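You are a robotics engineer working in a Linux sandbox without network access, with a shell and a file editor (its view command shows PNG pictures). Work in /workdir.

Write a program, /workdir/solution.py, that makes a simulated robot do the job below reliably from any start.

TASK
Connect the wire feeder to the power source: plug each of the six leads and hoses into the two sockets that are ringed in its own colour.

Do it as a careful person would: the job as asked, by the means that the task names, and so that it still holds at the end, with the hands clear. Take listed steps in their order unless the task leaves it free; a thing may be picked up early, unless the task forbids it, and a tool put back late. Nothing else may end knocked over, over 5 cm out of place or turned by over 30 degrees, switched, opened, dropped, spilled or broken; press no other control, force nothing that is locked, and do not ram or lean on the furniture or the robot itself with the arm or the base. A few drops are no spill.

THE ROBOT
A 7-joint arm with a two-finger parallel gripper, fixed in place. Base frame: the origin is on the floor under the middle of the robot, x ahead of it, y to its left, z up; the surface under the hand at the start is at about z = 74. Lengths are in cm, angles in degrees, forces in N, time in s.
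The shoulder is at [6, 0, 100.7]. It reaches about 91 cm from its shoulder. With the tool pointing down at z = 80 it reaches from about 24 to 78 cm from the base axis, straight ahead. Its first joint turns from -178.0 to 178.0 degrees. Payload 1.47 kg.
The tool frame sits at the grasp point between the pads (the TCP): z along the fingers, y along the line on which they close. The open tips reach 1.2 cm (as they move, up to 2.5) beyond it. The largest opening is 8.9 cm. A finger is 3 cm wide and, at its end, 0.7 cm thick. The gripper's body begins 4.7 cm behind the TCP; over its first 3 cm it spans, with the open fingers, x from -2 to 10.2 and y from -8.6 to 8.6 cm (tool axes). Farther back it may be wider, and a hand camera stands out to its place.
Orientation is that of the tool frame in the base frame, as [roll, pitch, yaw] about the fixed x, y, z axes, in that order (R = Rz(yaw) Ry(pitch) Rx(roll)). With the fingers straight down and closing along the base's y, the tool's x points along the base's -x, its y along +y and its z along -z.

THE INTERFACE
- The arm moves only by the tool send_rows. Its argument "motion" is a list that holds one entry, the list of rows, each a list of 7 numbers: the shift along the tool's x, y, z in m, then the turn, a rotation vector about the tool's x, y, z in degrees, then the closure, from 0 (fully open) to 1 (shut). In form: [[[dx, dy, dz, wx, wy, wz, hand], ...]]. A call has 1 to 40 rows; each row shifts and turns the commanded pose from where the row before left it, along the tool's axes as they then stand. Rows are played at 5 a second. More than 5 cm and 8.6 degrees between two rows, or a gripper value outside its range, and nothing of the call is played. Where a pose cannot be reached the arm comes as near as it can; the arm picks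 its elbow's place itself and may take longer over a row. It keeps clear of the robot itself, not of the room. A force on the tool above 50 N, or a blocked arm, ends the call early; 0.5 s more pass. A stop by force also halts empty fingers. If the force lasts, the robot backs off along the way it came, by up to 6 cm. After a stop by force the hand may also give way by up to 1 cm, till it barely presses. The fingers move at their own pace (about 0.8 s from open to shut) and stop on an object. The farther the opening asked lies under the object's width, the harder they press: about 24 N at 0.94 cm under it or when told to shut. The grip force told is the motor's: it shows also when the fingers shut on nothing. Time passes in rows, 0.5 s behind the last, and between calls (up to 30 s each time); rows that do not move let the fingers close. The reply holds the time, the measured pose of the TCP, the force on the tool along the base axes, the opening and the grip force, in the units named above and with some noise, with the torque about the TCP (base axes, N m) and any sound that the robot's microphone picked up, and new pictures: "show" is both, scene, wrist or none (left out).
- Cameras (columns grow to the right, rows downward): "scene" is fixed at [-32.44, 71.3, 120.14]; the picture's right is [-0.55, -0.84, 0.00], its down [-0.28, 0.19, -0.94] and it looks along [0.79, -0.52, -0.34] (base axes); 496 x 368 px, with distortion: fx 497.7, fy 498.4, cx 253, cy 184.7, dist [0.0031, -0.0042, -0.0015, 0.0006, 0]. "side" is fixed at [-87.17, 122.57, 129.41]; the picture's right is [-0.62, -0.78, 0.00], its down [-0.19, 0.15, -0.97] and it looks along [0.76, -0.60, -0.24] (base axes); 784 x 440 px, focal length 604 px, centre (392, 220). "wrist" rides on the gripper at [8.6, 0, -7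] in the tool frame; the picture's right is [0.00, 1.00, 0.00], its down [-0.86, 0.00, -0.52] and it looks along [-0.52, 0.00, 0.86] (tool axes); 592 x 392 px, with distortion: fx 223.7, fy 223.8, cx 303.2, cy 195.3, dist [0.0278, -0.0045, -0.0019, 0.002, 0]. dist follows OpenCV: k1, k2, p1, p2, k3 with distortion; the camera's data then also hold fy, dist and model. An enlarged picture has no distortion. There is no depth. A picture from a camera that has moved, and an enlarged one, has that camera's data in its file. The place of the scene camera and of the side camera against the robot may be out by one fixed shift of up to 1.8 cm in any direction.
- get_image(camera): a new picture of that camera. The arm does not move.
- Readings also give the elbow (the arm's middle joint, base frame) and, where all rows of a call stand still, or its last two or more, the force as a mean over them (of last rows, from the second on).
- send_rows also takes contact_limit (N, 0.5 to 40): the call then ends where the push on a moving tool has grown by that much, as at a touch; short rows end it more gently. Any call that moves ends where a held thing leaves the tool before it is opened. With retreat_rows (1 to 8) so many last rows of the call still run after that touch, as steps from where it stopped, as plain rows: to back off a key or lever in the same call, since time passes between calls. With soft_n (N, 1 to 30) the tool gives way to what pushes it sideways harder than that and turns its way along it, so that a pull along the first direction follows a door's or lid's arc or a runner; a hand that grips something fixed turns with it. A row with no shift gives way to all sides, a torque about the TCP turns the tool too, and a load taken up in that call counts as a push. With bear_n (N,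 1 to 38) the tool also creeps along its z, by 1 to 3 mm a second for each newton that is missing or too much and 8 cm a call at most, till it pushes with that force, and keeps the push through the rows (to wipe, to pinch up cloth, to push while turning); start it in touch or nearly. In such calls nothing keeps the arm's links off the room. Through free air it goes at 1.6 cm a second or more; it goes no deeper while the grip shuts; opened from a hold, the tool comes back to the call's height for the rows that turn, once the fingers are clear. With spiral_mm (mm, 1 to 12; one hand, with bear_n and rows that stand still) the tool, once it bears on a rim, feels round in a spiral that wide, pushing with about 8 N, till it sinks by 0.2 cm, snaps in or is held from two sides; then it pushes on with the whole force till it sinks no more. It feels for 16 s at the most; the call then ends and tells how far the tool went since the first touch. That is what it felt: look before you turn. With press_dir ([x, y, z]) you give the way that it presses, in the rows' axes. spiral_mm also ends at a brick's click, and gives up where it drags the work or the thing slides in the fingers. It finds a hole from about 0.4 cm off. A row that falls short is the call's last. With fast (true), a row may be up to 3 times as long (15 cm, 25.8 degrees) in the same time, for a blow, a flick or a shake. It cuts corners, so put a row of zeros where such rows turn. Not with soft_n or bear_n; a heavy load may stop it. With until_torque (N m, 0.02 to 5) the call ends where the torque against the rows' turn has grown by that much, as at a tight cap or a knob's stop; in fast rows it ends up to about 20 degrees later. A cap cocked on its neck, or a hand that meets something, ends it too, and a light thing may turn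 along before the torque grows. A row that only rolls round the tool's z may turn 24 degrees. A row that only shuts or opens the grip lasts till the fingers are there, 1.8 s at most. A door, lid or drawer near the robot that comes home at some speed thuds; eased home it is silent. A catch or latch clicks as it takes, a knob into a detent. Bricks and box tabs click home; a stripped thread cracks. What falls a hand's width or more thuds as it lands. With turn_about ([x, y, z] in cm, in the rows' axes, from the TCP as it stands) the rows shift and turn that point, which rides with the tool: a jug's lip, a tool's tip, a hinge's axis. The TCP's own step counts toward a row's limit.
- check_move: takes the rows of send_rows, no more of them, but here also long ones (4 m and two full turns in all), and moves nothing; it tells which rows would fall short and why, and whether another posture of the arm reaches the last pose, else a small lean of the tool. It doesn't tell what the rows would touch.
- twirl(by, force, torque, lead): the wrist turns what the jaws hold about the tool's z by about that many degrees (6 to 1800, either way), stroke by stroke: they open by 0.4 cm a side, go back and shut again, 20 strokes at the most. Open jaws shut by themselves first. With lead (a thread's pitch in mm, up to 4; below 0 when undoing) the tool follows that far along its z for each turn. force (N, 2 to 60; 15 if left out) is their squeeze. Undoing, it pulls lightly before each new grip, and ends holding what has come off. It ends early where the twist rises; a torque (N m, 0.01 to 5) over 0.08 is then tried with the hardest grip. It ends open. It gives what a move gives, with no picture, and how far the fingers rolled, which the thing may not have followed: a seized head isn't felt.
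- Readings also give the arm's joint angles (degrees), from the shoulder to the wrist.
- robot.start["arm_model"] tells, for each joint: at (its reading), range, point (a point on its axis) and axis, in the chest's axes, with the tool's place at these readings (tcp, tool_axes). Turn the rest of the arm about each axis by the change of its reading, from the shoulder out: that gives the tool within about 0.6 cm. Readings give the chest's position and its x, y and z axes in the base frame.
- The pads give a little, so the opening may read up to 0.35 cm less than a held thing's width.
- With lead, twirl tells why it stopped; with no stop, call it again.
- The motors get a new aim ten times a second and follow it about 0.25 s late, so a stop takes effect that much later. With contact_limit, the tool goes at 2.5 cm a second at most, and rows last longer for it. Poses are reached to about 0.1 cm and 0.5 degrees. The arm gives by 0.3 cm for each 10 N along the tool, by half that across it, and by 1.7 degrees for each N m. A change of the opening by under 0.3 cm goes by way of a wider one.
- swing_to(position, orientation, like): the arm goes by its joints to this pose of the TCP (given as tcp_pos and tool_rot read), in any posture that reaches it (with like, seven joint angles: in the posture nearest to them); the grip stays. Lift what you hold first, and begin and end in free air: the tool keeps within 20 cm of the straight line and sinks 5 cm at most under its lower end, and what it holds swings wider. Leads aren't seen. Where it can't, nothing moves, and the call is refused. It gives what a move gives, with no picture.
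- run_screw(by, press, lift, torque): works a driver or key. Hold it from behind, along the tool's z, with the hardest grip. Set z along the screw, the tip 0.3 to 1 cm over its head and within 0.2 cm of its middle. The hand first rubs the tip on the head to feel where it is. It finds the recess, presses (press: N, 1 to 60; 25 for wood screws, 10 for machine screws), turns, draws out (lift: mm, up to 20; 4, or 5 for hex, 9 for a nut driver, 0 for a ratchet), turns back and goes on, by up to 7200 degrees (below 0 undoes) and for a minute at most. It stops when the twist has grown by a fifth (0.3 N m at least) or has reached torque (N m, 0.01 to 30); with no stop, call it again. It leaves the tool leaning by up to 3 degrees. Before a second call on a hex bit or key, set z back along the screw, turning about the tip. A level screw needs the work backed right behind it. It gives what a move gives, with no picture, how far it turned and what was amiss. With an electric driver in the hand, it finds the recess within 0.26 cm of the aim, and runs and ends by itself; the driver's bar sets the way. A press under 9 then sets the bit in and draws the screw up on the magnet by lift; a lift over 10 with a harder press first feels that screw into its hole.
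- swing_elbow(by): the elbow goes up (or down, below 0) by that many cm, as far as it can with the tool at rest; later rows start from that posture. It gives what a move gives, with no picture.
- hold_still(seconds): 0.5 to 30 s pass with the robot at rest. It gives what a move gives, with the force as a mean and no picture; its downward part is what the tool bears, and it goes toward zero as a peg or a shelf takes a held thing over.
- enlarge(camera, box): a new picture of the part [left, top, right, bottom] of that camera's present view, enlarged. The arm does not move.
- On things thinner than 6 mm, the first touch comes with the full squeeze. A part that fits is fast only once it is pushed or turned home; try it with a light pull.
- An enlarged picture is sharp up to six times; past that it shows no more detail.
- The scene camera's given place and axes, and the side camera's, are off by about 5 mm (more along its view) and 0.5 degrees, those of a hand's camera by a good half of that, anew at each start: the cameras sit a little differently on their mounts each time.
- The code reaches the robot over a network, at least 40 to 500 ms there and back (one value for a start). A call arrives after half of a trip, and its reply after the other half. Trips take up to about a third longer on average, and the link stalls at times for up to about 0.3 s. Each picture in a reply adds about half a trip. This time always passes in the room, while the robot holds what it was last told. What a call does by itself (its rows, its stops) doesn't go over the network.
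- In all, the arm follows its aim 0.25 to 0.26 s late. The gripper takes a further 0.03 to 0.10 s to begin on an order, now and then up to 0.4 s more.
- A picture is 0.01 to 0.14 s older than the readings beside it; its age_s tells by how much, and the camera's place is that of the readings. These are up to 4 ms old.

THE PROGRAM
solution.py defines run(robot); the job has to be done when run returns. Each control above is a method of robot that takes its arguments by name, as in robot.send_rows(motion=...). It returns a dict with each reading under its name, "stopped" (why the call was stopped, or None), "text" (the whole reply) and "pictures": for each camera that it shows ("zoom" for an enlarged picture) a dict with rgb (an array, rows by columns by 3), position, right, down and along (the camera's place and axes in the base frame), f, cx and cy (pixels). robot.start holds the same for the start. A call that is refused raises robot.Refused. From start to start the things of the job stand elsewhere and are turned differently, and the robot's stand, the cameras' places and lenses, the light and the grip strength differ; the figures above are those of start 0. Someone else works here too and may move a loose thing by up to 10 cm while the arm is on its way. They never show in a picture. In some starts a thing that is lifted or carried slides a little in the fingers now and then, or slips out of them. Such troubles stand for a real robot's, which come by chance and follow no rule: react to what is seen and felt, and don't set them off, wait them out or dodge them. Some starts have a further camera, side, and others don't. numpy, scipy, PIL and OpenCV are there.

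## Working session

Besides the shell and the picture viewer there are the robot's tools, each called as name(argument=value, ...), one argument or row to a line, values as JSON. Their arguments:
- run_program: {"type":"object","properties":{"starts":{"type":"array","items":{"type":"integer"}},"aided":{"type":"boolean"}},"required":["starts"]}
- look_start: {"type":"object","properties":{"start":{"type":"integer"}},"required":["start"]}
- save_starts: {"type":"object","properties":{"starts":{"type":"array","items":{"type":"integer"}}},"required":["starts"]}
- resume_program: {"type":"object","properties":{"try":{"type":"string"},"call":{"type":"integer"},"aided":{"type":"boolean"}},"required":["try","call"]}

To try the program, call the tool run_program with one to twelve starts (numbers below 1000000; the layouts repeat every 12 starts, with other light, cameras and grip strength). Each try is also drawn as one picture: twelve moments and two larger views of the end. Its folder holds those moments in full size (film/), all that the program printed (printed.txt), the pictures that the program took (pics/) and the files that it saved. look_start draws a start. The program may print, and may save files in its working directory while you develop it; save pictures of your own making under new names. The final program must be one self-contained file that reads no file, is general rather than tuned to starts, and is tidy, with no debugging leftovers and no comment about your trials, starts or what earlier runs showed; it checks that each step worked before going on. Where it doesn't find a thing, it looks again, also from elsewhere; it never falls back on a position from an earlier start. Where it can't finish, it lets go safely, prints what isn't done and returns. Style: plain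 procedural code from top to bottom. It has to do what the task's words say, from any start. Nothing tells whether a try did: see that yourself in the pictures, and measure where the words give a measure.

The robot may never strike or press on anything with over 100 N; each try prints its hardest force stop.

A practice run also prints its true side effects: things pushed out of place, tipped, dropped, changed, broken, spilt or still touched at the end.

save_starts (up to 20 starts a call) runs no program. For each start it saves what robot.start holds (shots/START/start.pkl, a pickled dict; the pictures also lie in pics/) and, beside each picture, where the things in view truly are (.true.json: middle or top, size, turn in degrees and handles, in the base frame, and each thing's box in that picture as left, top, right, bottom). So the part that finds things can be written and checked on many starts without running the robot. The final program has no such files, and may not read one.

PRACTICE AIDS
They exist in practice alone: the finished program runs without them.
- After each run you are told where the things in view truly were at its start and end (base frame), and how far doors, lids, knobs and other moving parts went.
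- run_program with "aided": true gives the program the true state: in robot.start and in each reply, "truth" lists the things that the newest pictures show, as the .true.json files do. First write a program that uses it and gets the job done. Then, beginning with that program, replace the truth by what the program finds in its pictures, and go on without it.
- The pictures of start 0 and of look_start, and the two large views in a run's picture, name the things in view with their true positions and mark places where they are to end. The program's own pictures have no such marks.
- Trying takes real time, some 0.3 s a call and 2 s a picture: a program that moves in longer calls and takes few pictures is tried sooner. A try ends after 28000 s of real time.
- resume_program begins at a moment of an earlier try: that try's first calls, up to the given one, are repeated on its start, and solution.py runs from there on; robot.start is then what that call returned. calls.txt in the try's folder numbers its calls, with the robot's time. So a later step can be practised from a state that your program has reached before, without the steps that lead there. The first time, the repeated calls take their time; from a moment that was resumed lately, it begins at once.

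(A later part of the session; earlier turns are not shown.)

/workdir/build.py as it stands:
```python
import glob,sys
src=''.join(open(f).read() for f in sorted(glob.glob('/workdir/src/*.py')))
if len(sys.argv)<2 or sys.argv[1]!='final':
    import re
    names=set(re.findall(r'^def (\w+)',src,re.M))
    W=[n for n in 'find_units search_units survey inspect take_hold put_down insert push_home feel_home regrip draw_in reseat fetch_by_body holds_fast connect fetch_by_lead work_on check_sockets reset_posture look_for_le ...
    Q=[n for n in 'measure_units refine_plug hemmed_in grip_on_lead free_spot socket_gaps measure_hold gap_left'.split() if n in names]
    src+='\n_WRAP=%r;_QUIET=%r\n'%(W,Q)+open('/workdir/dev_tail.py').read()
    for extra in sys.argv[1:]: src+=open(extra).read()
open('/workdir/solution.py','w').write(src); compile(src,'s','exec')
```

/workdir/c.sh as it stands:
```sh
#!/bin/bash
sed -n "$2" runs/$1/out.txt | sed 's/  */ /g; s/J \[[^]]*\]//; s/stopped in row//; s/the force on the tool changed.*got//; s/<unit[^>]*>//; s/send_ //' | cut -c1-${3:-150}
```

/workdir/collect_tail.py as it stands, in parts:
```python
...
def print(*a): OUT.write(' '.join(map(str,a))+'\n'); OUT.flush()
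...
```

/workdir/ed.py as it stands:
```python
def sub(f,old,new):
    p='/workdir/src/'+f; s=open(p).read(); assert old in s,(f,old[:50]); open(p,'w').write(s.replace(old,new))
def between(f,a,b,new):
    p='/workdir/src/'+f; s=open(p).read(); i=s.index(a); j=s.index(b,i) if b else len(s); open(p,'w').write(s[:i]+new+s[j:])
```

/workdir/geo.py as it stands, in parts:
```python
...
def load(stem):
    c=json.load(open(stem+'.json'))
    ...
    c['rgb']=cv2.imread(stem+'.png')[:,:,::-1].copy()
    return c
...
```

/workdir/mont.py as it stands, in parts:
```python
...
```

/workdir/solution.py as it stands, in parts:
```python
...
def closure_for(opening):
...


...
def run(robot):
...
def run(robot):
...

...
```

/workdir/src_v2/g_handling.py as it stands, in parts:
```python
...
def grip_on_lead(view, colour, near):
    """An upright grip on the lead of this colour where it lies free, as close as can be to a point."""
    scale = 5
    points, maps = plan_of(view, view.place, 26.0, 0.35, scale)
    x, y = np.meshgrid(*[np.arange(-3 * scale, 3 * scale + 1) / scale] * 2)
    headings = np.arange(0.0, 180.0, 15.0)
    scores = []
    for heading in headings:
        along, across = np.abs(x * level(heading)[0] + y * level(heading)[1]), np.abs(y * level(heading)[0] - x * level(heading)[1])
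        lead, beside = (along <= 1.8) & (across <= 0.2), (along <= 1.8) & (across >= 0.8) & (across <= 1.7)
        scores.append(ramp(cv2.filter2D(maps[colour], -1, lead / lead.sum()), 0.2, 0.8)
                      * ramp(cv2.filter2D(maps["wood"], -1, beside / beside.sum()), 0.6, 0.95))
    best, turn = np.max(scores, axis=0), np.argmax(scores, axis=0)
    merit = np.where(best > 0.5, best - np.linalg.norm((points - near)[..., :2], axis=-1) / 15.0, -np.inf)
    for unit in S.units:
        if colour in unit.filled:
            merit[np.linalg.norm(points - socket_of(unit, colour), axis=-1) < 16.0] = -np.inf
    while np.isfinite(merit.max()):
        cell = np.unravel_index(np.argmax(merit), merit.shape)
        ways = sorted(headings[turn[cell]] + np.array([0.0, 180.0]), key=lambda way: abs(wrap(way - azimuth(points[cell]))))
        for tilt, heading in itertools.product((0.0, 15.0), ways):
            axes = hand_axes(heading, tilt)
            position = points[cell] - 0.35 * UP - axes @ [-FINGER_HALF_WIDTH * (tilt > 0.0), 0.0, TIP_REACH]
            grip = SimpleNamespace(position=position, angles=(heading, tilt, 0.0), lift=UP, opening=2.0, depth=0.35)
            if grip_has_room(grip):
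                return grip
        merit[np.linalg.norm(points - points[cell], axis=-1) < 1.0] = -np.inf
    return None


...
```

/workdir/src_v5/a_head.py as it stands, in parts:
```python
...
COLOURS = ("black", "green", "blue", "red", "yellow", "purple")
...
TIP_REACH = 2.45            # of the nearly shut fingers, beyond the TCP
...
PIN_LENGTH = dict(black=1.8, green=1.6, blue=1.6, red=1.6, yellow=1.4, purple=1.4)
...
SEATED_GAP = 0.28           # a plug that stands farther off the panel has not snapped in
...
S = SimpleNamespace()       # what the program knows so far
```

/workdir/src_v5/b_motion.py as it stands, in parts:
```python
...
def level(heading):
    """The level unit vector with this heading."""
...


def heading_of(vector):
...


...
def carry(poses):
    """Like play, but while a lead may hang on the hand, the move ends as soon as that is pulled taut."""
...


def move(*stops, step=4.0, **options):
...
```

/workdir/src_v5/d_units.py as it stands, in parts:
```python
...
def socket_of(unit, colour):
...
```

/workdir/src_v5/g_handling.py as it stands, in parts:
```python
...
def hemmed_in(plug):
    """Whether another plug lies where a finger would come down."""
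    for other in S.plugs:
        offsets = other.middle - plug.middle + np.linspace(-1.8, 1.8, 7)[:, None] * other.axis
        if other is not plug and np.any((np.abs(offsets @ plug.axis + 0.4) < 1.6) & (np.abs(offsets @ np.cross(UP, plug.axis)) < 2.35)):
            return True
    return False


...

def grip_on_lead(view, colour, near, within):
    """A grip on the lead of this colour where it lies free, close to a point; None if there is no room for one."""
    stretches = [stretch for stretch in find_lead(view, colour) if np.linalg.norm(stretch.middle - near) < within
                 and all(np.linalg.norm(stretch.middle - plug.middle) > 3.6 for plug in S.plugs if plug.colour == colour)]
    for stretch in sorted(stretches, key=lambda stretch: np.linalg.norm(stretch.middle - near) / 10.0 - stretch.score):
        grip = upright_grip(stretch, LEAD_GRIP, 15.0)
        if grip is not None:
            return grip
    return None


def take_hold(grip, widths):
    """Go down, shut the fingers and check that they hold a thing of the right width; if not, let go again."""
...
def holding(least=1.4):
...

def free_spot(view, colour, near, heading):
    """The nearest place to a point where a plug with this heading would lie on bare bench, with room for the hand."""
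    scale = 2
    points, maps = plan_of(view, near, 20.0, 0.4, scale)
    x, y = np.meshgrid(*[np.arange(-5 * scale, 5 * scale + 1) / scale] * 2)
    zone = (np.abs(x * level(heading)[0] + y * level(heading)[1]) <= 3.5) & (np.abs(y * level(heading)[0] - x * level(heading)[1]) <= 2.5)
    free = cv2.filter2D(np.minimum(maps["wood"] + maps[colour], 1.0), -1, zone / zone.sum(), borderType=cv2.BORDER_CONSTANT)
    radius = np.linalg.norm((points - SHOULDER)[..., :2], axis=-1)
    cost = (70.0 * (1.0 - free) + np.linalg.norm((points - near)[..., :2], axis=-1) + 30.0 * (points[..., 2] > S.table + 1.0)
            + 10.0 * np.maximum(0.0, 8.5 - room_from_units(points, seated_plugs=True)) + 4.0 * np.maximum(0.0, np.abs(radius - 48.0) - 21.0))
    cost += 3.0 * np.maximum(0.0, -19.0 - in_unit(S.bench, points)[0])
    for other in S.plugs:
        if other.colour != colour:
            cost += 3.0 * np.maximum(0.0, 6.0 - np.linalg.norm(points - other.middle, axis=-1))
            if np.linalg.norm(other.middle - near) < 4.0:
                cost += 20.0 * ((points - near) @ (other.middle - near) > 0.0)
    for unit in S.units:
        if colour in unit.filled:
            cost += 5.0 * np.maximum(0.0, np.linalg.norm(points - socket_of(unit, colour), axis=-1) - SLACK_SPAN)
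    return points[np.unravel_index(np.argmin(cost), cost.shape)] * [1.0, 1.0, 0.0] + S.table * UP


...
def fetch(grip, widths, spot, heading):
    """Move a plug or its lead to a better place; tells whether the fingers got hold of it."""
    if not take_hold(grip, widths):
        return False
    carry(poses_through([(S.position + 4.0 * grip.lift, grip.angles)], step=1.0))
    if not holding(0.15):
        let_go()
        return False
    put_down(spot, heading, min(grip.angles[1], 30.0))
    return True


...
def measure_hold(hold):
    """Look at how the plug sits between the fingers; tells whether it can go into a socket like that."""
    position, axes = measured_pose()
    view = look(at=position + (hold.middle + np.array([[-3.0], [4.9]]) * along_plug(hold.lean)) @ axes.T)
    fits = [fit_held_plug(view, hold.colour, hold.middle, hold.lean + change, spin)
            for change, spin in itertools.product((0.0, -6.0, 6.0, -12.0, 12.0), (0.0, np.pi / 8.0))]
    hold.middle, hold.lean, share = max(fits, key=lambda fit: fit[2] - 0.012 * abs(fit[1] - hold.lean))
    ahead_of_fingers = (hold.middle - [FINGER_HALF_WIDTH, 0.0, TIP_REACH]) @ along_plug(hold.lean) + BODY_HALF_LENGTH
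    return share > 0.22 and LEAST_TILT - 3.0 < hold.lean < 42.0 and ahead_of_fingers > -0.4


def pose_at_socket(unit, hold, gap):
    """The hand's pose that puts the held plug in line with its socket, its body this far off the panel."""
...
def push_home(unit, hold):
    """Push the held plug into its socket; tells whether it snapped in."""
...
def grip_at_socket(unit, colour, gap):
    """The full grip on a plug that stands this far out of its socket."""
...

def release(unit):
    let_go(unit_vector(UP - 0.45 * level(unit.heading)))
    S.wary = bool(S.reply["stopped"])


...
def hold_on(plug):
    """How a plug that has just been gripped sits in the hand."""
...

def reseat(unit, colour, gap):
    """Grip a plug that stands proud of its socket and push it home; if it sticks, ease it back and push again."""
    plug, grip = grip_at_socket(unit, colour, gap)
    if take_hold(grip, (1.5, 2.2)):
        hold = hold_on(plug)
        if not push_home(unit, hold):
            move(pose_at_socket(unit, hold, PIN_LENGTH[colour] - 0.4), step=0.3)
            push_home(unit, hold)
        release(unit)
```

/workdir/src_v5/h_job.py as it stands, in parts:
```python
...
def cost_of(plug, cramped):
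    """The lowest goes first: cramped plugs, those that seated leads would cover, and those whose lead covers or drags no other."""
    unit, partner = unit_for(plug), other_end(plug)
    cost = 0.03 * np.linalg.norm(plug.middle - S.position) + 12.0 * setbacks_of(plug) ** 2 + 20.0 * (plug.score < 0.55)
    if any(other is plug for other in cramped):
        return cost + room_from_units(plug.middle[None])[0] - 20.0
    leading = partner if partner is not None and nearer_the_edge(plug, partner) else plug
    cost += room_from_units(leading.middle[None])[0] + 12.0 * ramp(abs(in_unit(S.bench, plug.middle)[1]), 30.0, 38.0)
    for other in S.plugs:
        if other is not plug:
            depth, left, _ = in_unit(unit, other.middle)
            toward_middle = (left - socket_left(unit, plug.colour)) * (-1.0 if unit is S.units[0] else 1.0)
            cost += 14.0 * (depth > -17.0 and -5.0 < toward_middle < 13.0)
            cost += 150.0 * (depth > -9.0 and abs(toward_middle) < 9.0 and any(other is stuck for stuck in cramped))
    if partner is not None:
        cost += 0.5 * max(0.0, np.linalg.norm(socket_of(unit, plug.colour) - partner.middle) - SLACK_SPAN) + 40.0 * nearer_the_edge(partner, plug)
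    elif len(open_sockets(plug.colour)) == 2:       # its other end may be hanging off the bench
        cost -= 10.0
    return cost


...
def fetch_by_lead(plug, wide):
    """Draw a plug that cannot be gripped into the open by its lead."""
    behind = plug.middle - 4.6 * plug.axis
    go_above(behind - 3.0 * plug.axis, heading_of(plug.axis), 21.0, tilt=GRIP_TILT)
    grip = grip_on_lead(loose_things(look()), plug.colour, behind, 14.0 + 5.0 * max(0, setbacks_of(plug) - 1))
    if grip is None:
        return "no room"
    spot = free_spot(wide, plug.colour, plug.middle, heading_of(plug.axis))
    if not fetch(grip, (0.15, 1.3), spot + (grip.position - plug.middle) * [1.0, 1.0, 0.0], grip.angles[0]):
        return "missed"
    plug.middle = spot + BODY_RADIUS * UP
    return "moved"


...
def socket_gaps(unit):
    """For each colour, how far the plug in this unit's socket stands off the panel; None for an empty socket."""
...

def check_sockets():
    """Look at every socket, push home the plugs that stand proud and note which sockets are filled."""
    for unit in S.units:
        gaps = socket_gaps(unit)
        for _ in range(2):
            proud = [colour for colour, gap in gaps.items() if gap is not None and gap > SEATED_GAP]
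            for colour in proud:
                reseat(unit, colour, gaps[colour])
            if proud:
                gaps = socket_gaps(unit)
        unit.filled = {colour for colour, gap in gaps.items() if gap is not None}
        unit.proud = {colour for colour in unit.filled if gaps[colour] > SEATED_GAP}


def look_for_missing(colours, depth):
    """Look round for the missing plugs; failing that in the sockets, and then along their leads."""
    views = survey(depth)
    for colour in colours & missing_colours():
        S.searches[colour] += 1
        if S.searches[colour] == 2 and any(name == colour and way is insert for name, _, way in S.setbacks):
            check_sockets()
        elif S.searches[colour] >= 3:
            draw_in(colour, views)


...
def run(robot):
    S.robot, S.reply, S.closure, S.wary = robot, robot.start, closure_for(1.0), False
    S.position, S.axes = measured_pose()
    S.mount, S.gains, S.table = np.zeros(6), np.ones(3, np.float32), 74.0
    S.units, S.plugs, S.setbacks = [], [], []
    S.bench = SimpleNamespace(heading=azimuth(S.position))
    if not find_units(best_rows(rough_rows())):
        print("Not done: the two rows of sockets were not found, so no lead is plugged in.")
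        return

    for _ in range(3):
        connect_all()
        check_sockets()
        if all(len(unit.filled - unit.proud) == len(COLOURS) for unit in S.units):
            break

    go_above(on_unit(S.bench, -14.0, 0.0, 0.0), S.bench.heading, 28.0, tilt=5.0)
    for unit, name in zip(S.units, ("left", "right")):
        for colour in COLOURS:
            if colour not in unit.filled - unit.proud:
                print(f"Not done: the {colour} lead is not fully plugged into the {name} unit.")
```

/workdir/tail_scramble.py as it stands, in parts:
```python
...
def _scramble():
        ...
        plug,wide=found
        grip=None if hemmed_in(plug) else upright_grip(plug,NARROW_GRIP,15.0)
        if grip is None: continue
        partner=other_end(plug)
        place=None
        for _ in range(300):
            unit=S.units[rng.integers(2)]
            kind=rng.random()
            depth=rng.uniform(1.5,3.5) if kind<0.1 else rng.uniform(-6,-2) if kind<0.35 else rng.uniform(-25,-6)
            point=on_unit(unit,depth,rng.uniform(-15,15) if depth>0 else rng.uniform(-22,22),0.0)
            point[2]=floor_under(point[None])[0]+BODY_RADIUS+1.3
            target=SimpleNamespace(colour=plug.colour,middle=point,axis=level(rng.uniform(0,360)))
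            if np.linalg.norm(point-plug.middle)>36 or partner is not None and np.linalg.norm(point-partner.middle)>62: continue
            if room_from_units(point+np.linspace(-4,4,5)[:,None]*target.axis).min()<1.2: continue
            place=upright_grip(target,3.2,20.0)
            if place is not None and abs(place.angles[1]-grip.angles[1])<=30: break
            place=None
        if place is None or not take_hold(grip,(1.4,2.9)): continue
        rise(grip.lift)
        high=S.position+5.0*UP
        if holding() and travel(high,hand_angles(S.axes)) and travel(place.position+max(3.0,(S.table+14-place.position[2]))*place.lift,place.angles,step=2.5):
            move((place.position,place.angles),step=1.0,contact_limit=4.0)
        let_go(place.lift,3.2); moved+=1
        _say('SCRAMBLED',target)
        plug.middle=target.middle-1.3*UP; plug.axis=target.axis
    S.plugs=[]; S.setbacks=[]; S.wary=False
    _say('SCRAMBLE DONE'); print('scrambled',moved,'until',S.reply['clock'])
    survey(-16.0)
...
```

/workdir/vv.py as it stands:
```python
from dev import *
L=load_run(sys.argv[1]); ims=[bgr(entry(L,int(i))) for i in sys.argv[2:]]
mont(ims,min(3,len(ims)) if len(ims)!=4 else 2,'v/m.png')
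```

```bash
cd /workdir && cat > t26.py <<'EOF'
from dev import *
import re
D=[d for d in pickle.load(open('held.pkl','rb')) if d['first'] and d['truth'] is not None and abs(d['truth']['tilt']-90)<3]
rows=[]
for d in D:
    lines=open(f"runs/{d['run']}/out.txt").read().split('\n')
    k=next(i for i,l in enumerate(lines) if l.strip().startswith('VIEW %d '%d['n']))
    calls=[l for l in lines[k:k+8] if l.strip().startswith('.c')][:2]
    if len(calls)<2 or 'push_home' not in ''.join(lines[k:k+6]): continue
    P=[np.array(eval(re.search(r'(\[[^\]]*\]) \[',l).group(1))) for l in calls]; Fo=np.array(eval(re.search(r'F (\[[^\]]*\])',calls[0]).group(1)))
    J=[np.array(eval(re.search(r'J (\[[^\]]*\])',l).group(1))) for l in calls]
    st=d['entry']['state']; S.units=[SimpleNamespace(**u) for u in st['units']]
    c,mid,lean=d['got']; ui=int(np.argmin([np.linalg.norm(socket_of(u,c)-P[0]) for u in S.units])); u=S.units[ui]
    goal=pose_at_socket(u,SimpleNamespace(colour=c,middle=mid,lean=lean),0)[0]; left=level(u.heading+90)
    rows.append((c,ui,'True' in d['res'],(P[0]-goal)@left,(P[0]-goal)[2],(P[1]-goal)@left,(P[1]-goal)[2],(goal-P[1])@level(u.heading),Fo@left,d['run'],d['n'],np.abs(J[1]-J[0]).max()))
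for c in COLOURS[:5]:
  for ui in (0,1):
    A=np.array([r[3:9] for r in rows if r[0]==c and r[1]==ui and r[2]]); print(c,ui,len(A),'fail',sum(1 for r in rows if r[0]==c and r[1]==ui and not r[2]),np.round(A.mean(0),2),np.round(A.std(0),2))
for r in rows:
    if not r[2]: print(r[0],r[1],np.round(r[3:9],2),r[9:])
EOF
python3 t26.py
```

```text
black 0 44 fail 2 [-0.   -0.01  0.02 -0.11  0.06 -0.13] [0.05 0.05 0.03 0.06 0.12 0.49]
black 1 56 fail 0 [ 0.   -0.   -0.   -0.1   0.04 -0.01] [0.07 0.06 0.03 0.07 0.13 0.6 ]
green 0 49 fail 1 [-0.   -0.02  0.01 -0.    0.   -0.02] [0.07 0.06 0.03 0.07 0.11 0.44]
green 1 50 fail 4 [ 0.01 -0.02  0.   -0.04  0.01  0.29] [0.05 0.06 0.03 0.08 0.12 0.72]
blue 0 37 fail 9 [-0.02 -0.02  0.01 -0.05 -0.03 -0.18] [0.06 0.05 0.03 0.08 0.15 0.64]
blue 1 52 fail 5 [-0.   -0.01 -0.01 -0.03  0.    0.09] [0.06 0.06 0.03 0.09 0.12 0.59]
red 0 52 fail 0 [ 0.01 -0.01  0.01 -0.05  0.01  0.19] [0.06 0.06 0.03 0.07 0.12 0.52]
red 1 55 fail 2 [-0.01 -0.03 -0.   -0.07  0.01  0.07] [0.06 0.07 0.03 0.07 0.12 0.55]
yellow 0 49 fail 4 [-0.   -0.02  0.01 -0.05  0.01  0.14] [0.06 0.07 0.03 0.08 0.11 0.63]
yellow 1 52 fail 0 [ 0.02  0.   -0.01  0.01  0.01  0.03] [0.06 0.06 0.03 0.06 0.11 0.47]
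blue 0 [ 0.05  0.01 -0.01 -0.17  0.58 -0.01] ('017_start10', 44, np.int64(4))
blue 0 [ 0.02 -0.11  0.28 -0.77  1.37 -0.99] ('017_start11', 36, np.int64(5))
blue 0 [ 0.06 -0.15 -0.07 -0.75  1.37  0.17] ('017_start9', 10, np.int64(4))
red 1 [-0.06 -0.07 -0.17 -0.13  1.62  0.39] ('019_start25', 18, np.int64(2))
blue 1 [-0.16  0.01 -0.38 -0.2   1.64 -0.33] ('019_start25', 44, np.int64(3))
blue 0 [-0.07  0.1   0.11 -0.09  1.59 -0.01] ('019_start27', 73, np.int64(2))
blue 1 [-0.01 -0.18 -0.18 -0.45  1.66 -0.54] ('019_start27', 89, np.int64(3))
green 1 [-0.07 -0.16 -0.06 -0.08  1.62  0.6 ] ('019_start31', 24, np.int64(2))
blue 0 [ 0.11 -0.11  0.18 -0.41  1.39 -0.22] ('019_start32', 27, np.int64(3))
black 0 [-0.02 -0.06  0.07 -0.22  0.49  0.21] ('019_start32', 46, np.int64(6))
green 1 [-0.07 -0.08 -0.05 -0.5   1.44  0.42] ('019_start33', 34, np.int64(3))
blue 0 [-0.   -0.04  0.3  -0.76  1.38 -0.08] ('019_start35', 36, np.int64(4))
blue 1 [-0.04 -0.06 -0.05 -0.19  1.56 -1.13] ('019_start35', 40, np.int64(3))
blue 0 [ 0.04  0.09  0.2  -0.22  1.57 -0.81] ('020_start36', 30, np.int64(3))
yellow 0 [ 0.02 -0.07  0.15 -0.35  1.35 -0.7 ] ('020_start36', 34, np.int64(3))
black 0 [ 0.1  -0.01  0.19 -0.24  1.65 -1.2 ] ('020_start38', 48, np.int64(3))
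yellow 0 [ 0.03  0.07  0.32 -0.55  1.1   0.07] ('020_start49', 17, np.int64(4))
blue 1 [ 0.03 -0.06 -0.05 -0.15  0.31  0.21] ('020_start54', 41, np.int64(6))
blue 0 [ 0.05 -0.05  0.01 -0.41  1.5  -0.73] ('020_start57', 12, np.int64(2))
yellow 0 [-0.1  -0.03  0.02 -0.36  0.33 -0.03] ('020_start57', 32, np.int64(5))
blue 0 [ 0.08 -0.04  0.01 -0.23  0.31  0.22] ('021_start85', 49, np.int64(5))
yellow 0 [-0.01 -0.01  0.15 -0.65  1.24  0.57] ('022_start97', 14, np.int64(4))
red 1 [ 0.   -0.01 -0.01 -0.06  0.34  0.42] ('023_start156', 24, np.int64(4))
green 1 [-0.01 -0.07  0.07 -0.41  0.42 -0.18] ('023_start156', 53, np.int64(8))
blue 1 [ 0.   -0.12 -0.15 -0.28  1.59  0.4 ] ('023_start163', 47, np.int64(3))
green 1 [ 0.08 -0.13  0.08 -0.22  1.63 -0.07] ('023_start164', 34, np.int64(2))
green 0 [-0.05 -0.01  0.01 -0.14  1.44 -0.1 ] ('023_start166', 47, np.int64(3))
```

```bash
cd /workdir && grep -n "^ *plugs\|> work_on\|< connect" runs/023_start165/out.txt | sed -n '1,200p' | awk -F: '$1>140 && $1<360' | cut -c1-260; grep -m3 -o "<unit[^>]*>" runs/023_start165/out.txt | sort -u; python3 vv.py 023_start165 25 27 30
```

```text
144: plugs bla[37,-42]1.00 yel[52,-45]0.88 gre[42,-38]0.87 red[61,-35]0.75
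145: plugs red[61,-35]0.88 yel[44,-25]0.87 blu[60,-29]0.84 blu[43,-30]0.83 gre[42,-39]0.71 bla[37,-42]1.00 yel[52,-45]0.88 pur[51,-8]0.64
146: plugs bla[45,10]0.94 pur[51,-8]0.86 pur[56,13]0.81 bla[37,-42]1.00 red[61,-35]0.88 yel[52,-45]0.88 yel[44,-25]0.87 blu[60,-29]0.84 blu[43,-30]0.83 gre[42,-39]0.71
147: plugs red[51,30]0.73 bla[37,-42]1.00 bla[45,10]0.94 red[61,-35]0.88 yel[52,-45]0.88 yel[44,-25]0.87 pur[51,-8]0.86 blu[60,-29]0.84 blu[43,-30]0.83 pur[56,13]0.81 gre[42,-39]0.71 gre[44,28]0.64
149:> work_on <purple [56.24,13.43,74.9] h-132 p0 s0.81>
154:  plugs bla[45,10]1.00 pur[56,13]0.96 gre[44,28]0.80 bla[37,-42]1.00 red[61,-35]0.88 yel[52,-45]0.88 yel[44,-25]0.87 pur[51,-8]0.86 blu[60,-29]0.84 blu[43,-30]0.83 red[51,30]0.73 gre[42,-39]0.71
161: < connect no room
178:> work_on <purple [51.24,-8.32,74.9] h0 p0 s0.86>
183:  plugs bla[37,-42]1.00 red[62,-35]0.99 bla[46,11]0.98 blu[60,-29]0.95 yel[52,-46]0.93 yel[45,-25]0.91 blu[43,-30]0.87 pur[51,-8]0.85 pur[50,15]0.83 gre[42,-39]0.76 gre[44,28]0.80 red[51,30]0.73
213: < connect plugged in
214:> work_on <red [61.56,-34.8,74.9] h-96 p0 s0.99>
219:  plugs bla[37,-42]1.00 yel[52,-45]0.95 red[61,-34]0.95 blu[60,-28]0.93 gre[42,-38]0.89 yel[44,-25]0.86 blu[43,-29]0.79 bla[46,11]0.98 pur[50,15]0.83 gre[44,28]0.80 red[51,30]0.73
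249: < connect plugged in
250:> work_on <green [42.41,-38.48,74.9] h-96 p0 s0.89>
255:  plugs bla[37,-42]1.00 yel[52,-45]0.96 gre[42,-38]0.90 blu[43,-29]0.76 bla[46,11]0.98 blu[60,-28]0.93 yel[44,-25]0.86 pur[50,15]0.83 gre[44,28]0.80 red[51,30]0.73
285: < connect plugged in
286:> work_on <black [36.93,-41.95,74.9] h-72 p0 s1.00>
291:  plugs bla[37,-42]1.00 yel[52,-45]0.96 blu[60,-28]0.96 blu[37,-33]0.77 bla[46,11]0.98 yel[44,-25]0.86 pur[50,15]0.83 gre[44,28]0.80 red[51,30]0.73
321: < connect plugged in
322:> work_on <blue [37.07,-33.23,74.9] h-48 p0 s0.77>
327:  plugs blu[60,-28]1.00 blu[37,-34]0.99 yel[44,-25]0.92 bla[46,11]0.98 yel[52,-45]0.96 pur[50,15]0.83 gre[44,28]0.80 red[51,30]0.73
357: < connect plugged in
358:> work_on <blue [59.99,-28.28,74.9] h-72 p0 s1.00>
<unit [63.78,9.95,78.84] h13.2 s0.95>
<unit [67.46,10.99,78.83] h12.2 s0.87>
<unit [71.04,-28.83,78.83] h1.3 s0.87>
```

View /workdir/v/m.png

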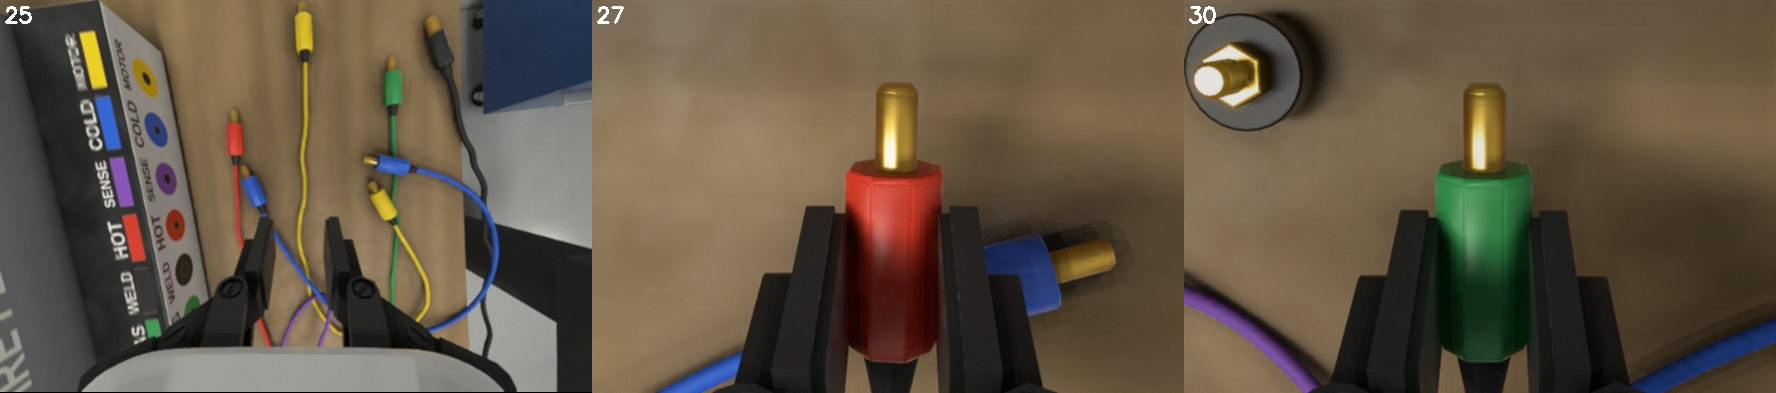

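```bash
cd /workdir && cat ed.py && python3 - <<'EOF'
from ed import *
g='src/g_handling.py'; h='src/h_job.py'
import os
g=g if os.path.exists(g) else g
sub(g,'''itertools.product((0.0, -6.0, 6.0, -12.0, 12.0), (0.0, np.pi / 8.0))]
    hold.middle, hold.lean, share = max(fits, key=lambda fit: fit[2] - 0.012 * abs(fit[1] - hold.lean))
''','''itertools.product((-12.0, -6.0, 0.0, 6.0, 12.0, 20.0, 28.0, 36.0), (0.0, np.pi / 8.0))]
    doubt = (-12.0, 0.0, 4.5, 36.0), (0.07, 0.0, 0.11, 0.13)     # how much better a fit must be for each change of the lean
    hold.middle, hold.lean, share = max(fits, key=lambda fit: fit[2] - np.interp(fit[1] - hold.lean, *doubt))
''')
sub(g,'''< hold.lean < 42.0 and ahead_of_fingers > -0.4''','''< hold.lean < 42.0 and ahead_of_fingers > -0.4 and hold.middle[2] < TIP_REACH + 0.75''')
sub(g,'''    for stretch in sorted(stretches, key=lambda stretch: np.linalg.norm(stretch.middle - near) / 10.0 - stretch.score):
''','''    for stretch in sorted(stretches, key=lambda stretch: np.linalg.norm(stretch.middle - near) / 10.0 + misses_near(stretch) - stretch.score):
''')
sub(g,'''def grip_on_lead(''','''def misses_near(stretch):
    """How often the fingers have failed to get hold of something about here."""
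    return sum(np.linalg.norm((place - stretch.middle)[:2]) < 4.0 for place in S.misses)


def grip_on_lead(''')
sub(g,'''    if not take_hold(grip, widths):
        return False
    carry(''','''    if not take_hold(grip, widths):
        S.misses.append(grip.position)
        return False
    carry(''')
sub(g,'''def free_spot(view, colour, near, heading):
    """The nearest place to a point where a plug with this heading would lie on bare bench, with room for the hand."""
''','''def free_spot(view, colour, near, heading, toward=None):
    """The nearest place to a point, if asked toward another, where a plug with this heading would lie on bare bench with room for the hand."""
''')
sub(g,'''    zone = (np.abs(x * level(heading)[0] + y * level(heading)[1]) <= 3.5) & (np.abs(y * level(heading)[0] - x * level(heading)[1]) <= 2.5)
''','''    along, across = np.abs(x * level(heading)[0] + y * level(heading)[1]), np.abs(y * level(heading)[0] - x * level(heading)[1])
    zone = (along <= 3.5) * ((across <= 2.5) + 1.5 * (across <= 1.0))
''')
sub(g,'''cost = (70.0 * (1.0 - free)''','''cost = (100.0 * (1.0 - free)''')
sub(g,'''    for other in S.plugs:
        if other.colour != colour:
            cost +=''','''    if toward is not None:
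        cost += 3.0 * np.maximum(0.0, 4.0 - (points - near) @ level(heading_of(toward - near)))
    for place in (place for name, place, _ in S.setbacks if name == colour):
        cost += 2.0 * np.maximum(0.0, 5.0 - np.linalg.norm(points - place, axis=-1))
    for other in S.plugs:
        if other.colour != colour:
            cost +=''')
between(g,'def reseat(','        release(unit)\n','''def reseat(unit, colour, gap):
    """Grip a plug in its socket and push it home, easing it back once if it sticks; tells whether a plug was there."""
    plug, grip = grip_at_socket(unit, colour, gap)
    if not take_hold(grip, (1.5, 2.2)):
        return False
    hold = hold_on(plug)
    if not push_home(unit, hold) and holding():
        move(pose_at_socket(unit, hold, PIN_LENGTH[colour] - 0.4), step=0.3)
        push_home(unit, hold)
    there = holding()
    release(unit)
    return there
''') if False else None
s=open(g).read(); s=s[:s.index('def reseat(')]+'''def reseat(unit, colour, gap):
    """Grip a plug in its socket and push it home, easing it back once if it sticks; tells whether a plug was there."""
    plug, grip = grip_at_socket(unit, colour, gap)
    if not take_hold(grip, (1.5, 2.2)):
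        return False
    hold = hold_on(plug)
    if not push_home(unit, hold) and holding():
        move(pose_at_socket(unit, hold, PIN_LENGTH[colour] - 0.4), step=0.3)
        push_home(unit, hold)
    there = holding()
    release(unit)
    return there
'''; open(g,'w').write(s)
sub(h,'''    spot = free_spot(wide, plug.colour, plug.middle, heading_of(plug.axis))
''','''    spot = free_spot(wide, plug.colour, plug.middle, heading_of(plug.axis), toward=grip.position)
''')
sub(h,'''            cost += 14.0 * (depth > -17.0 and -5.0 < toward_middle < 13.0)
''','''            cost += 14.0 * (depth > -17.0 and -5.0 < toward_middle < 13.0) + 60.0 * (depth > -13.0 and -4.5 < toward_middle < 8.0)
''')
s=open(h).read(); a=s.index('def check_sockets():'); b=s.index('def look_for_missing')
s=s[:a]+'''def check_sockets():
    """Look at every socket, feel for the plug where the picture is not as expected, and push home those that stand proud."""
    for unit in S.units:
        felt = set()
        for last in (False, False, True):
            gaps = socket_gaps(unit)
            unit.proud = {colour for colour in unit.filled if (gaps[colour] or 0.0) > SEATED_GAP}
            unexpected = {colour for colour in COLOURS if (gaps[colour] is None) == (colour in unit.filled)} - felt
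            if last or not unexpected | unit.proud:
                break
            for colour in sorted(unexpected | unit.proud):
                if reseat(unit, colour, gaps[colour] or 0.0):
                    unit.filled.add(colour)
                elif colour in unexpected:
                    unit.filled.discard(colour)
            felt |= unexpected


'''+s[b:]
s=s.replace("S.units, S.plugs, S.setbacks = [], [], []","S.units, S.plugs, S.setbacks, S.misses = [], [], [], []")
open(h,'w').write(s)
EOF
sed -i 's/S.plugs=\[\]; S.setbacks=\[\]; S.wary=False/S.plugs=[]; S.setbacks=[]; S.misses=[]; S.wary=False/; s/rng.uniform(-25,-6)/rng.uniform(-21,-6)/' tail_scramble.py
sed -i 's/S.setbacks=list(st\[.setbacks.\])/S.setbacks=list(st["setbacks"]); S.misses=[]/' dev.py
diff -r src_v5 src | grep -c '^[<>]'; python3 build.py
```

```text
def sub(f,old,new):
    p='/workdir/src/'+f; s=open(p).read(); assert old in s,(f,old[:50]); open(p,'w').write(s.replace(old,new))
def between(f,a,b,new):
    p='/workdir/src/'+f; s=open(p).read(); i=s.index(a); j=s.index(b,i) if b else len(s); open(p,'w').write(s[:i]+new+s[j:])
0Traceback (most recent call last):
  File "<stdin>", line 5, in <module>
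  File "/workdir/ed.py", line 2, in sub
    p='/workdir/src/'+f; s=open(p).read(); assert old in s,(f,old[:50]); open(p,'w').write(s.replace(old,new))
                           ~~~~^^^
FileNotFoundError: [Errno 2] No such file or directory: '/workdir/src/src/g_handling.py'
```

```bash
cd /workdir && python3 - <<'EOF'
from ed import *
g='g_handling.py'; h='h_job.py'
sub(g,'''itertools.product((0.0, -6.0, 6.0, -12.0, 12.0), (0.0, np.pi / 8.0))]
    hold.middle, hold.lean, share = max(fits, key=lambda fit: fit[2] - 0.012 * abs(fit[1] - hold.lean))
''','''itertools.product((-12.0, -6.0, 0.0, 6.0, 12.0, 20.0, 28.0, 36.0), (0.0, np.pi / 8.0))]
    doubt = (-12.0, 0.0, 4.5, 36.0), (0.07, 0.0, 0.11, 0.13)     # how much better a fit must be for each change of the lean
    hold.middle, hold.lean, share = max(fits, key=lambda fit: fit[2] - np.interp(fit[1] - hold.lean, *doubt))
''')
sub(g,'''< hold.lean < 42.0 and ahead_of_fingers > -0.4''','''< hold.lean < 42.0 and ahead_of_fingers > -0.4 and hold.middle[2] < TIP_REACH + 0.75''')
sub(g,'''    for stretch in sorted(stretches, key=lambda stretch: np.linalg.norm(stretch.middle - near) / 10.0 - stretch.score):
''','''    for stretch in sorted(stretches, key=lambda stretch: np.linalg.norm(stretch.middle - near) / 10.0 + misses_near(stretch) - stretch.score):
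''')
sub(g,'''def grip_on_lead(''','''def misses_near(stretch):
    """How often the fingers have failed to get hold of something about here."""
    return sum(np.linalg.norm((place - stretch.middle)[:2]) < 4.0 for place in S.misses)


def grip_on_lead(''')
sub(g,'''    if not take_hold(grip, widths):
        return False
    carry(''','''    if not take_hold(grip, widths):
        S.misses.append(grip.position)
        return False
    carry(''')
sub(g,'''def free_spot(view, colour, near, heading):
    """The nearest place to a point where a plug with this heading would lie on bare bench, with room for the hand."""
''','''def free_spot(view, colour, near, heading, toward=None):
    """The nearest place to a point, if asked toward another, where a plug would lie on bare bench with room for the hand."""
''')
sub(g,'''    zone = (np.abs(x * level(heading)[0] + y * level(heading)[1]) <= 3.5) & (np.abs(y * level(heading)[0] - x * level(heading)[1]) <= 2.5)
''','''    along, across = np.abs(x * level(heading)[0] + y * level(heading)[1]), np.abs(y * level(heading)[0] - x * level(heading)[1])
    zone = (along <= 3.5) * ((across <= 2.5) + 1.5 * (across <= 1.0))
''')
sub(g,'''cost = (70.0 * (1.0 - free)''','''cost = (100.0 * (1.0 - free)''')
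sub(g,'''    for other in S.plugs:
        if other.colour != colour:
            cost +=''','''    if toward is not None:
        cost += 3.0 * np.maximum(0.0, 4.0 - (points - near) @ level(heading_of(toward - near)))
    for place in (place for name, place, _ in S.setbacks if name == colour):
        cost += 2.0 * np.maximum(0.0, 5.0 - np.linalg.norm(points - place, axis=-1))
    for other in S.plugs:
        if other.colour != colour:
            cost +=''')
between(g,'def reseat(',None,'''def reseat(unit, colour, gap):
    """Grip a plug in its socket and push it home, easing it back once if it sticks; tells whether a plug was there."""
    plug, grip = grip_at_socket(unit, colour, gap)
    if not take_hold(grip, (1.5, 2.2)):
        return False
    hold = hold_on(plug)
    if not push_home(unit, hold) and holding():
        move(pose_at_socket(unit, hold, PIN_LENGTH[colour] - 0.4), step=0.3)
        push_home(unit, hold)
    there = holding()
    release(unit)
    return there
''')
sub(h,'''    spot = free_spot(wide, plug.colour, plug.middle, heading_of(plug.axis))
''','''    spot = free_spot(wide, plug.colour, plug.middle, heading_of(plug.axis), toward=grip.position)
''')
sub(h,'''            cost += 14.0 * (depth > -17.0 and -5.0 < toward_middle < 13.0)
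''','''            cost += 14.0 * (depth > -17.0 and -5.0 < toward_middle < 13.0) + 60.0 * (depth > -13.0 and -4.5 < toward_middle < 8.0)
''')
between(h,'def check_sockets():','def look_for_missing','''def check_sockets():
    """Look at every socket, feel for the plug where the picture is not as expected, and push home those that stand proud."""
    for unit in S.units:
        felt = set()
        for last in (False, False, True):
            gaps = socket_gaps(unit)
            unit.proud = {colour for colour in unit.filled if (gaps[colour] or 0.0) > SEATED_GAP}
            unexpected = {colour for colour in COLOURS if (gaps[colour] is None) == (colour in unit.filled)} - felt
            if last or not unexpected | unit.proud:
                break
            for colour in sorted(unexpected | unit.proud):
                if reseat(unit, colour, gaps[colour] or 0.0):
                    unit.filled.add(colour)
                elif colour in unexpected:
                    unit.filled.discard(colour)
            felt |= unexpected


''')
sub(h,"S.units, S.plugs, S.setbacks = [], [], []","S.units, S.plugs, S.setbacks, S.misses = [], [], [], []")
EOF
diff -r src_v5 src | grep -c '^[<>]'; python3 build.py; grep -n "misses" tail_scramble.py dev.py | cut -c1-150
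```

```text
75
tail_scramble.py:37:    S.plugs=[]; S.setbacks=[]; S.misses=[]; S.wary=False
dev.py:40:    S.plugs=[SimpleNamespace(**p) for p in st['plugs']]; S.setbacks=list(st["setbacks"]); S.misses=[]
```

```bash
cd /workdir && cat tail_test.py | cut -c1-400 | head -30; grep -n "VIEW 6[67] " runs/023_start159/out.txt; sed -n '344,347p' runs/023_start159/calls.txt | cut -c1-120; grep -n "VIEW" runs/021_start61/out.txt | awk '$5>=335 && $5<=356'; ./c.sh 021_start61 "$(grep -n '\.c345 ' runs/021_start61/out.txt | cut -d: -f1),+16p" 170
```

```text
def run(robot):
    robot=_Robot(robot)
    S.robot, S.reply, S.closure = robot, robot.start, closure_for(1.0)
    S.position, S.axes = measured_pose()
    S.mount, S.gains, S.table = np.zeros(6), np.ones(3, np.float32), 74.0
    S.units, S.plugs, S.setbacks = [], [], []
    S.bench = SimpleNamespace(heading=azimuth(S.position))
    side = azimuth(S.position); position=S.position.copy()
    for dr,dz,t in ((0,0,0),(8,12,45),(14,18,65)):
        p=position+dr*level(side)+dz*UP
        o=Rotation.from_matrix(hand_axes(side,t,0)).as_euler("xyz", degrees=True)
        try:
            r=robot.swing_to(position=list(map(float,p)),orientation=list(map(float,o)),like=[side,0.,0.,115.,0.,40.,0.]); print(dr,dz,t,r['joint angles'],r['text'][:300]); break
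        except robot.Refused as e: print('refused',dr,dz,t,e)
694:   VIEW 66 call 339
711:  VIEW 67 call 346
344 1018.8 s send_rows
345 1024.8 s send_rows
346 1025.7 s send_rows
347 1032.6 s send_rows
708: VIEW 75 call 336
711: VIEW 76 call 338
720: VIEW 77 call 340
738: VIEW 78 call 352
741: VIEW 79 call 354
744: VIEW 80 call 356
 .c345 t975 15 contact [46.32,28.79,97.65] [10.0,-0.0,0.0] F [-1.0,-0.6,-1.7] w 0.47  
 > put_down [29.49,47.63,74.0] 10.00 0.00
 .c346 t984 12 contact [33.9,42.81,97.24] [9.0,-0.0,-1.0] F [4.6,-3.1,-4.8] w 0.47  STOP  9: 
 .c347 t993 40 contact [33.68,42.86,81.42] [10.0,-0.0,-0.0] F [-0.4,-0.4,0.2] w 0.47  
 .c348 t996 12 contact [33.72,42.82,76.51] [10.0,-0.0,-0.0] F [0.1,0.4,0.3] w 0.47  
 .c349 t998 1 [33.78,42.9,76.52] [10.0,-0.0,-0.0] F [-1.1,1.5,1.2] w 2.89  
 .c350 t1000 6 [33.78,42.63,86.09] [10.0,-0.0,-0.0] F [-0.5,-1.0,-1.5] w 2.89  
> survey -20.00
 .c351 t1003 12 [52.59,13.09,96.1] [-42.0,29.0,-0.0] F [-0.9,22.2,-23.8] w 2.72  
 .c352 t1004 1 show [52.61,13.07,96.14] [-42.0,29.0,-0.0] F [-1.9,21.4,-24.1] w 2.72  
 VIEW 78 call 352
 .c353 t1007 8 [34.75,28.84,97.58] [-44.0,31.0,-0.0] F [0.0,0.0,-0.5] w 2.87  
 .c354 t1008 1 show [34.75,28.84,97.58] [-43.0,31.0,-0.0] F [-0.8,-0.5,0.2] w 2.87  
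 VIEW 79 call 354
 .c355 t1016 30 [37.43,26.52,97.33] [136.0,31.0,-0.0] F [0.5,1.0,0.6] w 2.87  
 .c356 t1017 1 show [37.42,26.53,97.33] [136.0,31.0,-0.0] F [-0.1,0.7,-0.5] w 2.87  
 VIEW 80 call 356
```

```bash
cd /workdir && cat > mk_resume.py <<'EOF'
# usage: mk_resume.py RUN VIEW [extra python]  -> solution.py that restores the state of that view and goes on with the job
import sys,pickle,base64,subprocess
L=pickle.load(open(f'/workdir/runs/{sys.argv[1]}/log.pkl','rb')); e=L[int(sys.argv[2])]
wide=[x for x in L[:int(sys.argv[2])] if x['view']['lens'][0,0]<300][-1]['view']
blob=base64.b64encode(pickle.dumps((e['state'],wide))).decode()
open('/workdir/tail_resume.py','w').write('''
import base64 as _b
def find_units(rough):
    st,wide=_pk.loads(_b.b64decode(%r))
    S.units=[SimpleNamespace(**u) for u in st['units']]; S.mount=st['mount']; S.table=st['table']; S.bench=SimpleNamespace(**st['bench'])
    S.plugs=[SimpleNamespace(**p) for p in st['plugs']]; S.closure=closure_for(2.9); S.wary=True
    S.wrist=SimpleNamespace(**wide); S.wrist.rgb=cv2.imdecode(S.wrist.rgb,1)
    %s
    return True
def rough_rows(): return []
'''%(blob,sys.argv[3] if len(sys.argv)>3 else 'pass'))
subprocess.run(['python3','build.py','tail_resume.py'])
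EOF
python3 mk_resume.py 023_start159 67 "S.setbacks.append(('yellow',np.array([51.6,30.8,74.9]),insert))"
```

```text
(no output)
```

resume_program(
  try="023_start159",
  call=344,
  aided=true,
)

```text
start 159: the program ran to its end; ended at 1914 s after 227 calls; force stops 0; side effects: none; picture: runs/024_start159/film.png
truly, at the start (base frame, cm): black weld lead middle [38.2, 6.9, 74.4]; black plug middle [38.8, 40.2, 74.9], turned -1.0 degrees; black plug middle [37.8, -26.4, 74.9], turned -1.0 degrees; green gas hose middle [43.1, 13.3, 74.4]; green plug middle [44.2, 46.5, 74.9], turned -2.0 degrees; green plug middle [41.9, -19.8, 74.9], turned -2.0 degrees; blue water hose middle [46.5, -4.0, 74.4]; blue plug middle [47.1, 29.2, 74.9], turned -1.0 degrees; blue plug middle [46.0, -37.2, 74.9], turned -1.0 degrees; red water hose middle [61.9, 22.6, 74.4]; red plug middle [65.8, 55.5, 74.9], turned -14.0 degrees; red plug middle [59.0, -10.5, 74.9], turned -6.0 degrees; yellow motor lead middle [52.6, 9.1, 74.4]; yellow plug middle [53.0, 42.2, 74.9], turned -1.0 degrees; yellow plug middle [52.2, -24.0, 74.9], turned -1.0 degrees; purple sensor lead middle [57.4, 10.0, 74.4]
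truly, at the end (base frame, cm): black weld lead middle [47.5, 14.5, 76.4]; black plug middle [59.5, 37.6, 78.8], turned -175.0 degrees; black plug middle [61.9, -7.1, 78.7], turned 164.0 degrees; green gas hose middle [45.5, 13.2, 76.0]; green plug middle [59.3, 32.6, 78.8], turned -90.0 degrees; green plug middle [61.4, -2.2, 78.8], turned 97.0 degrees; blue water hose middle [50.2, 2.1, 76.1]; blue plug middle [59.3, 27.6, 78.8], turned -89.0 degrees; blue plug middle [63.3, -22.1, 78.8], turned 94.0 degrees; red water hose middle [51.8, 2.3, 76.4]; red plug middle [59.2, 22.7, 78.8], turned 90.0 degrees; red plug middle [62.3, -12.2, 78.8], turned 97.0 degrees; yellow motor lead middle [50.1, -5.1, 76.7]; yellow plug middle [59.1, 17.6, 78.8], turned 103.0 degrees; yellow plug middle [63.7, -27.1, 78.8], turned 95.0 degrees; purple sensor lead middle [48.4, 1.3, 76.1]
real 919 s, clock 1914, setbacks ['yel:insert', 'yel:inspect', 'yel:inspect', 'yel:inspect', 'yel:draw_in', 'yel:draw_in', 'yel:draw_in']
```

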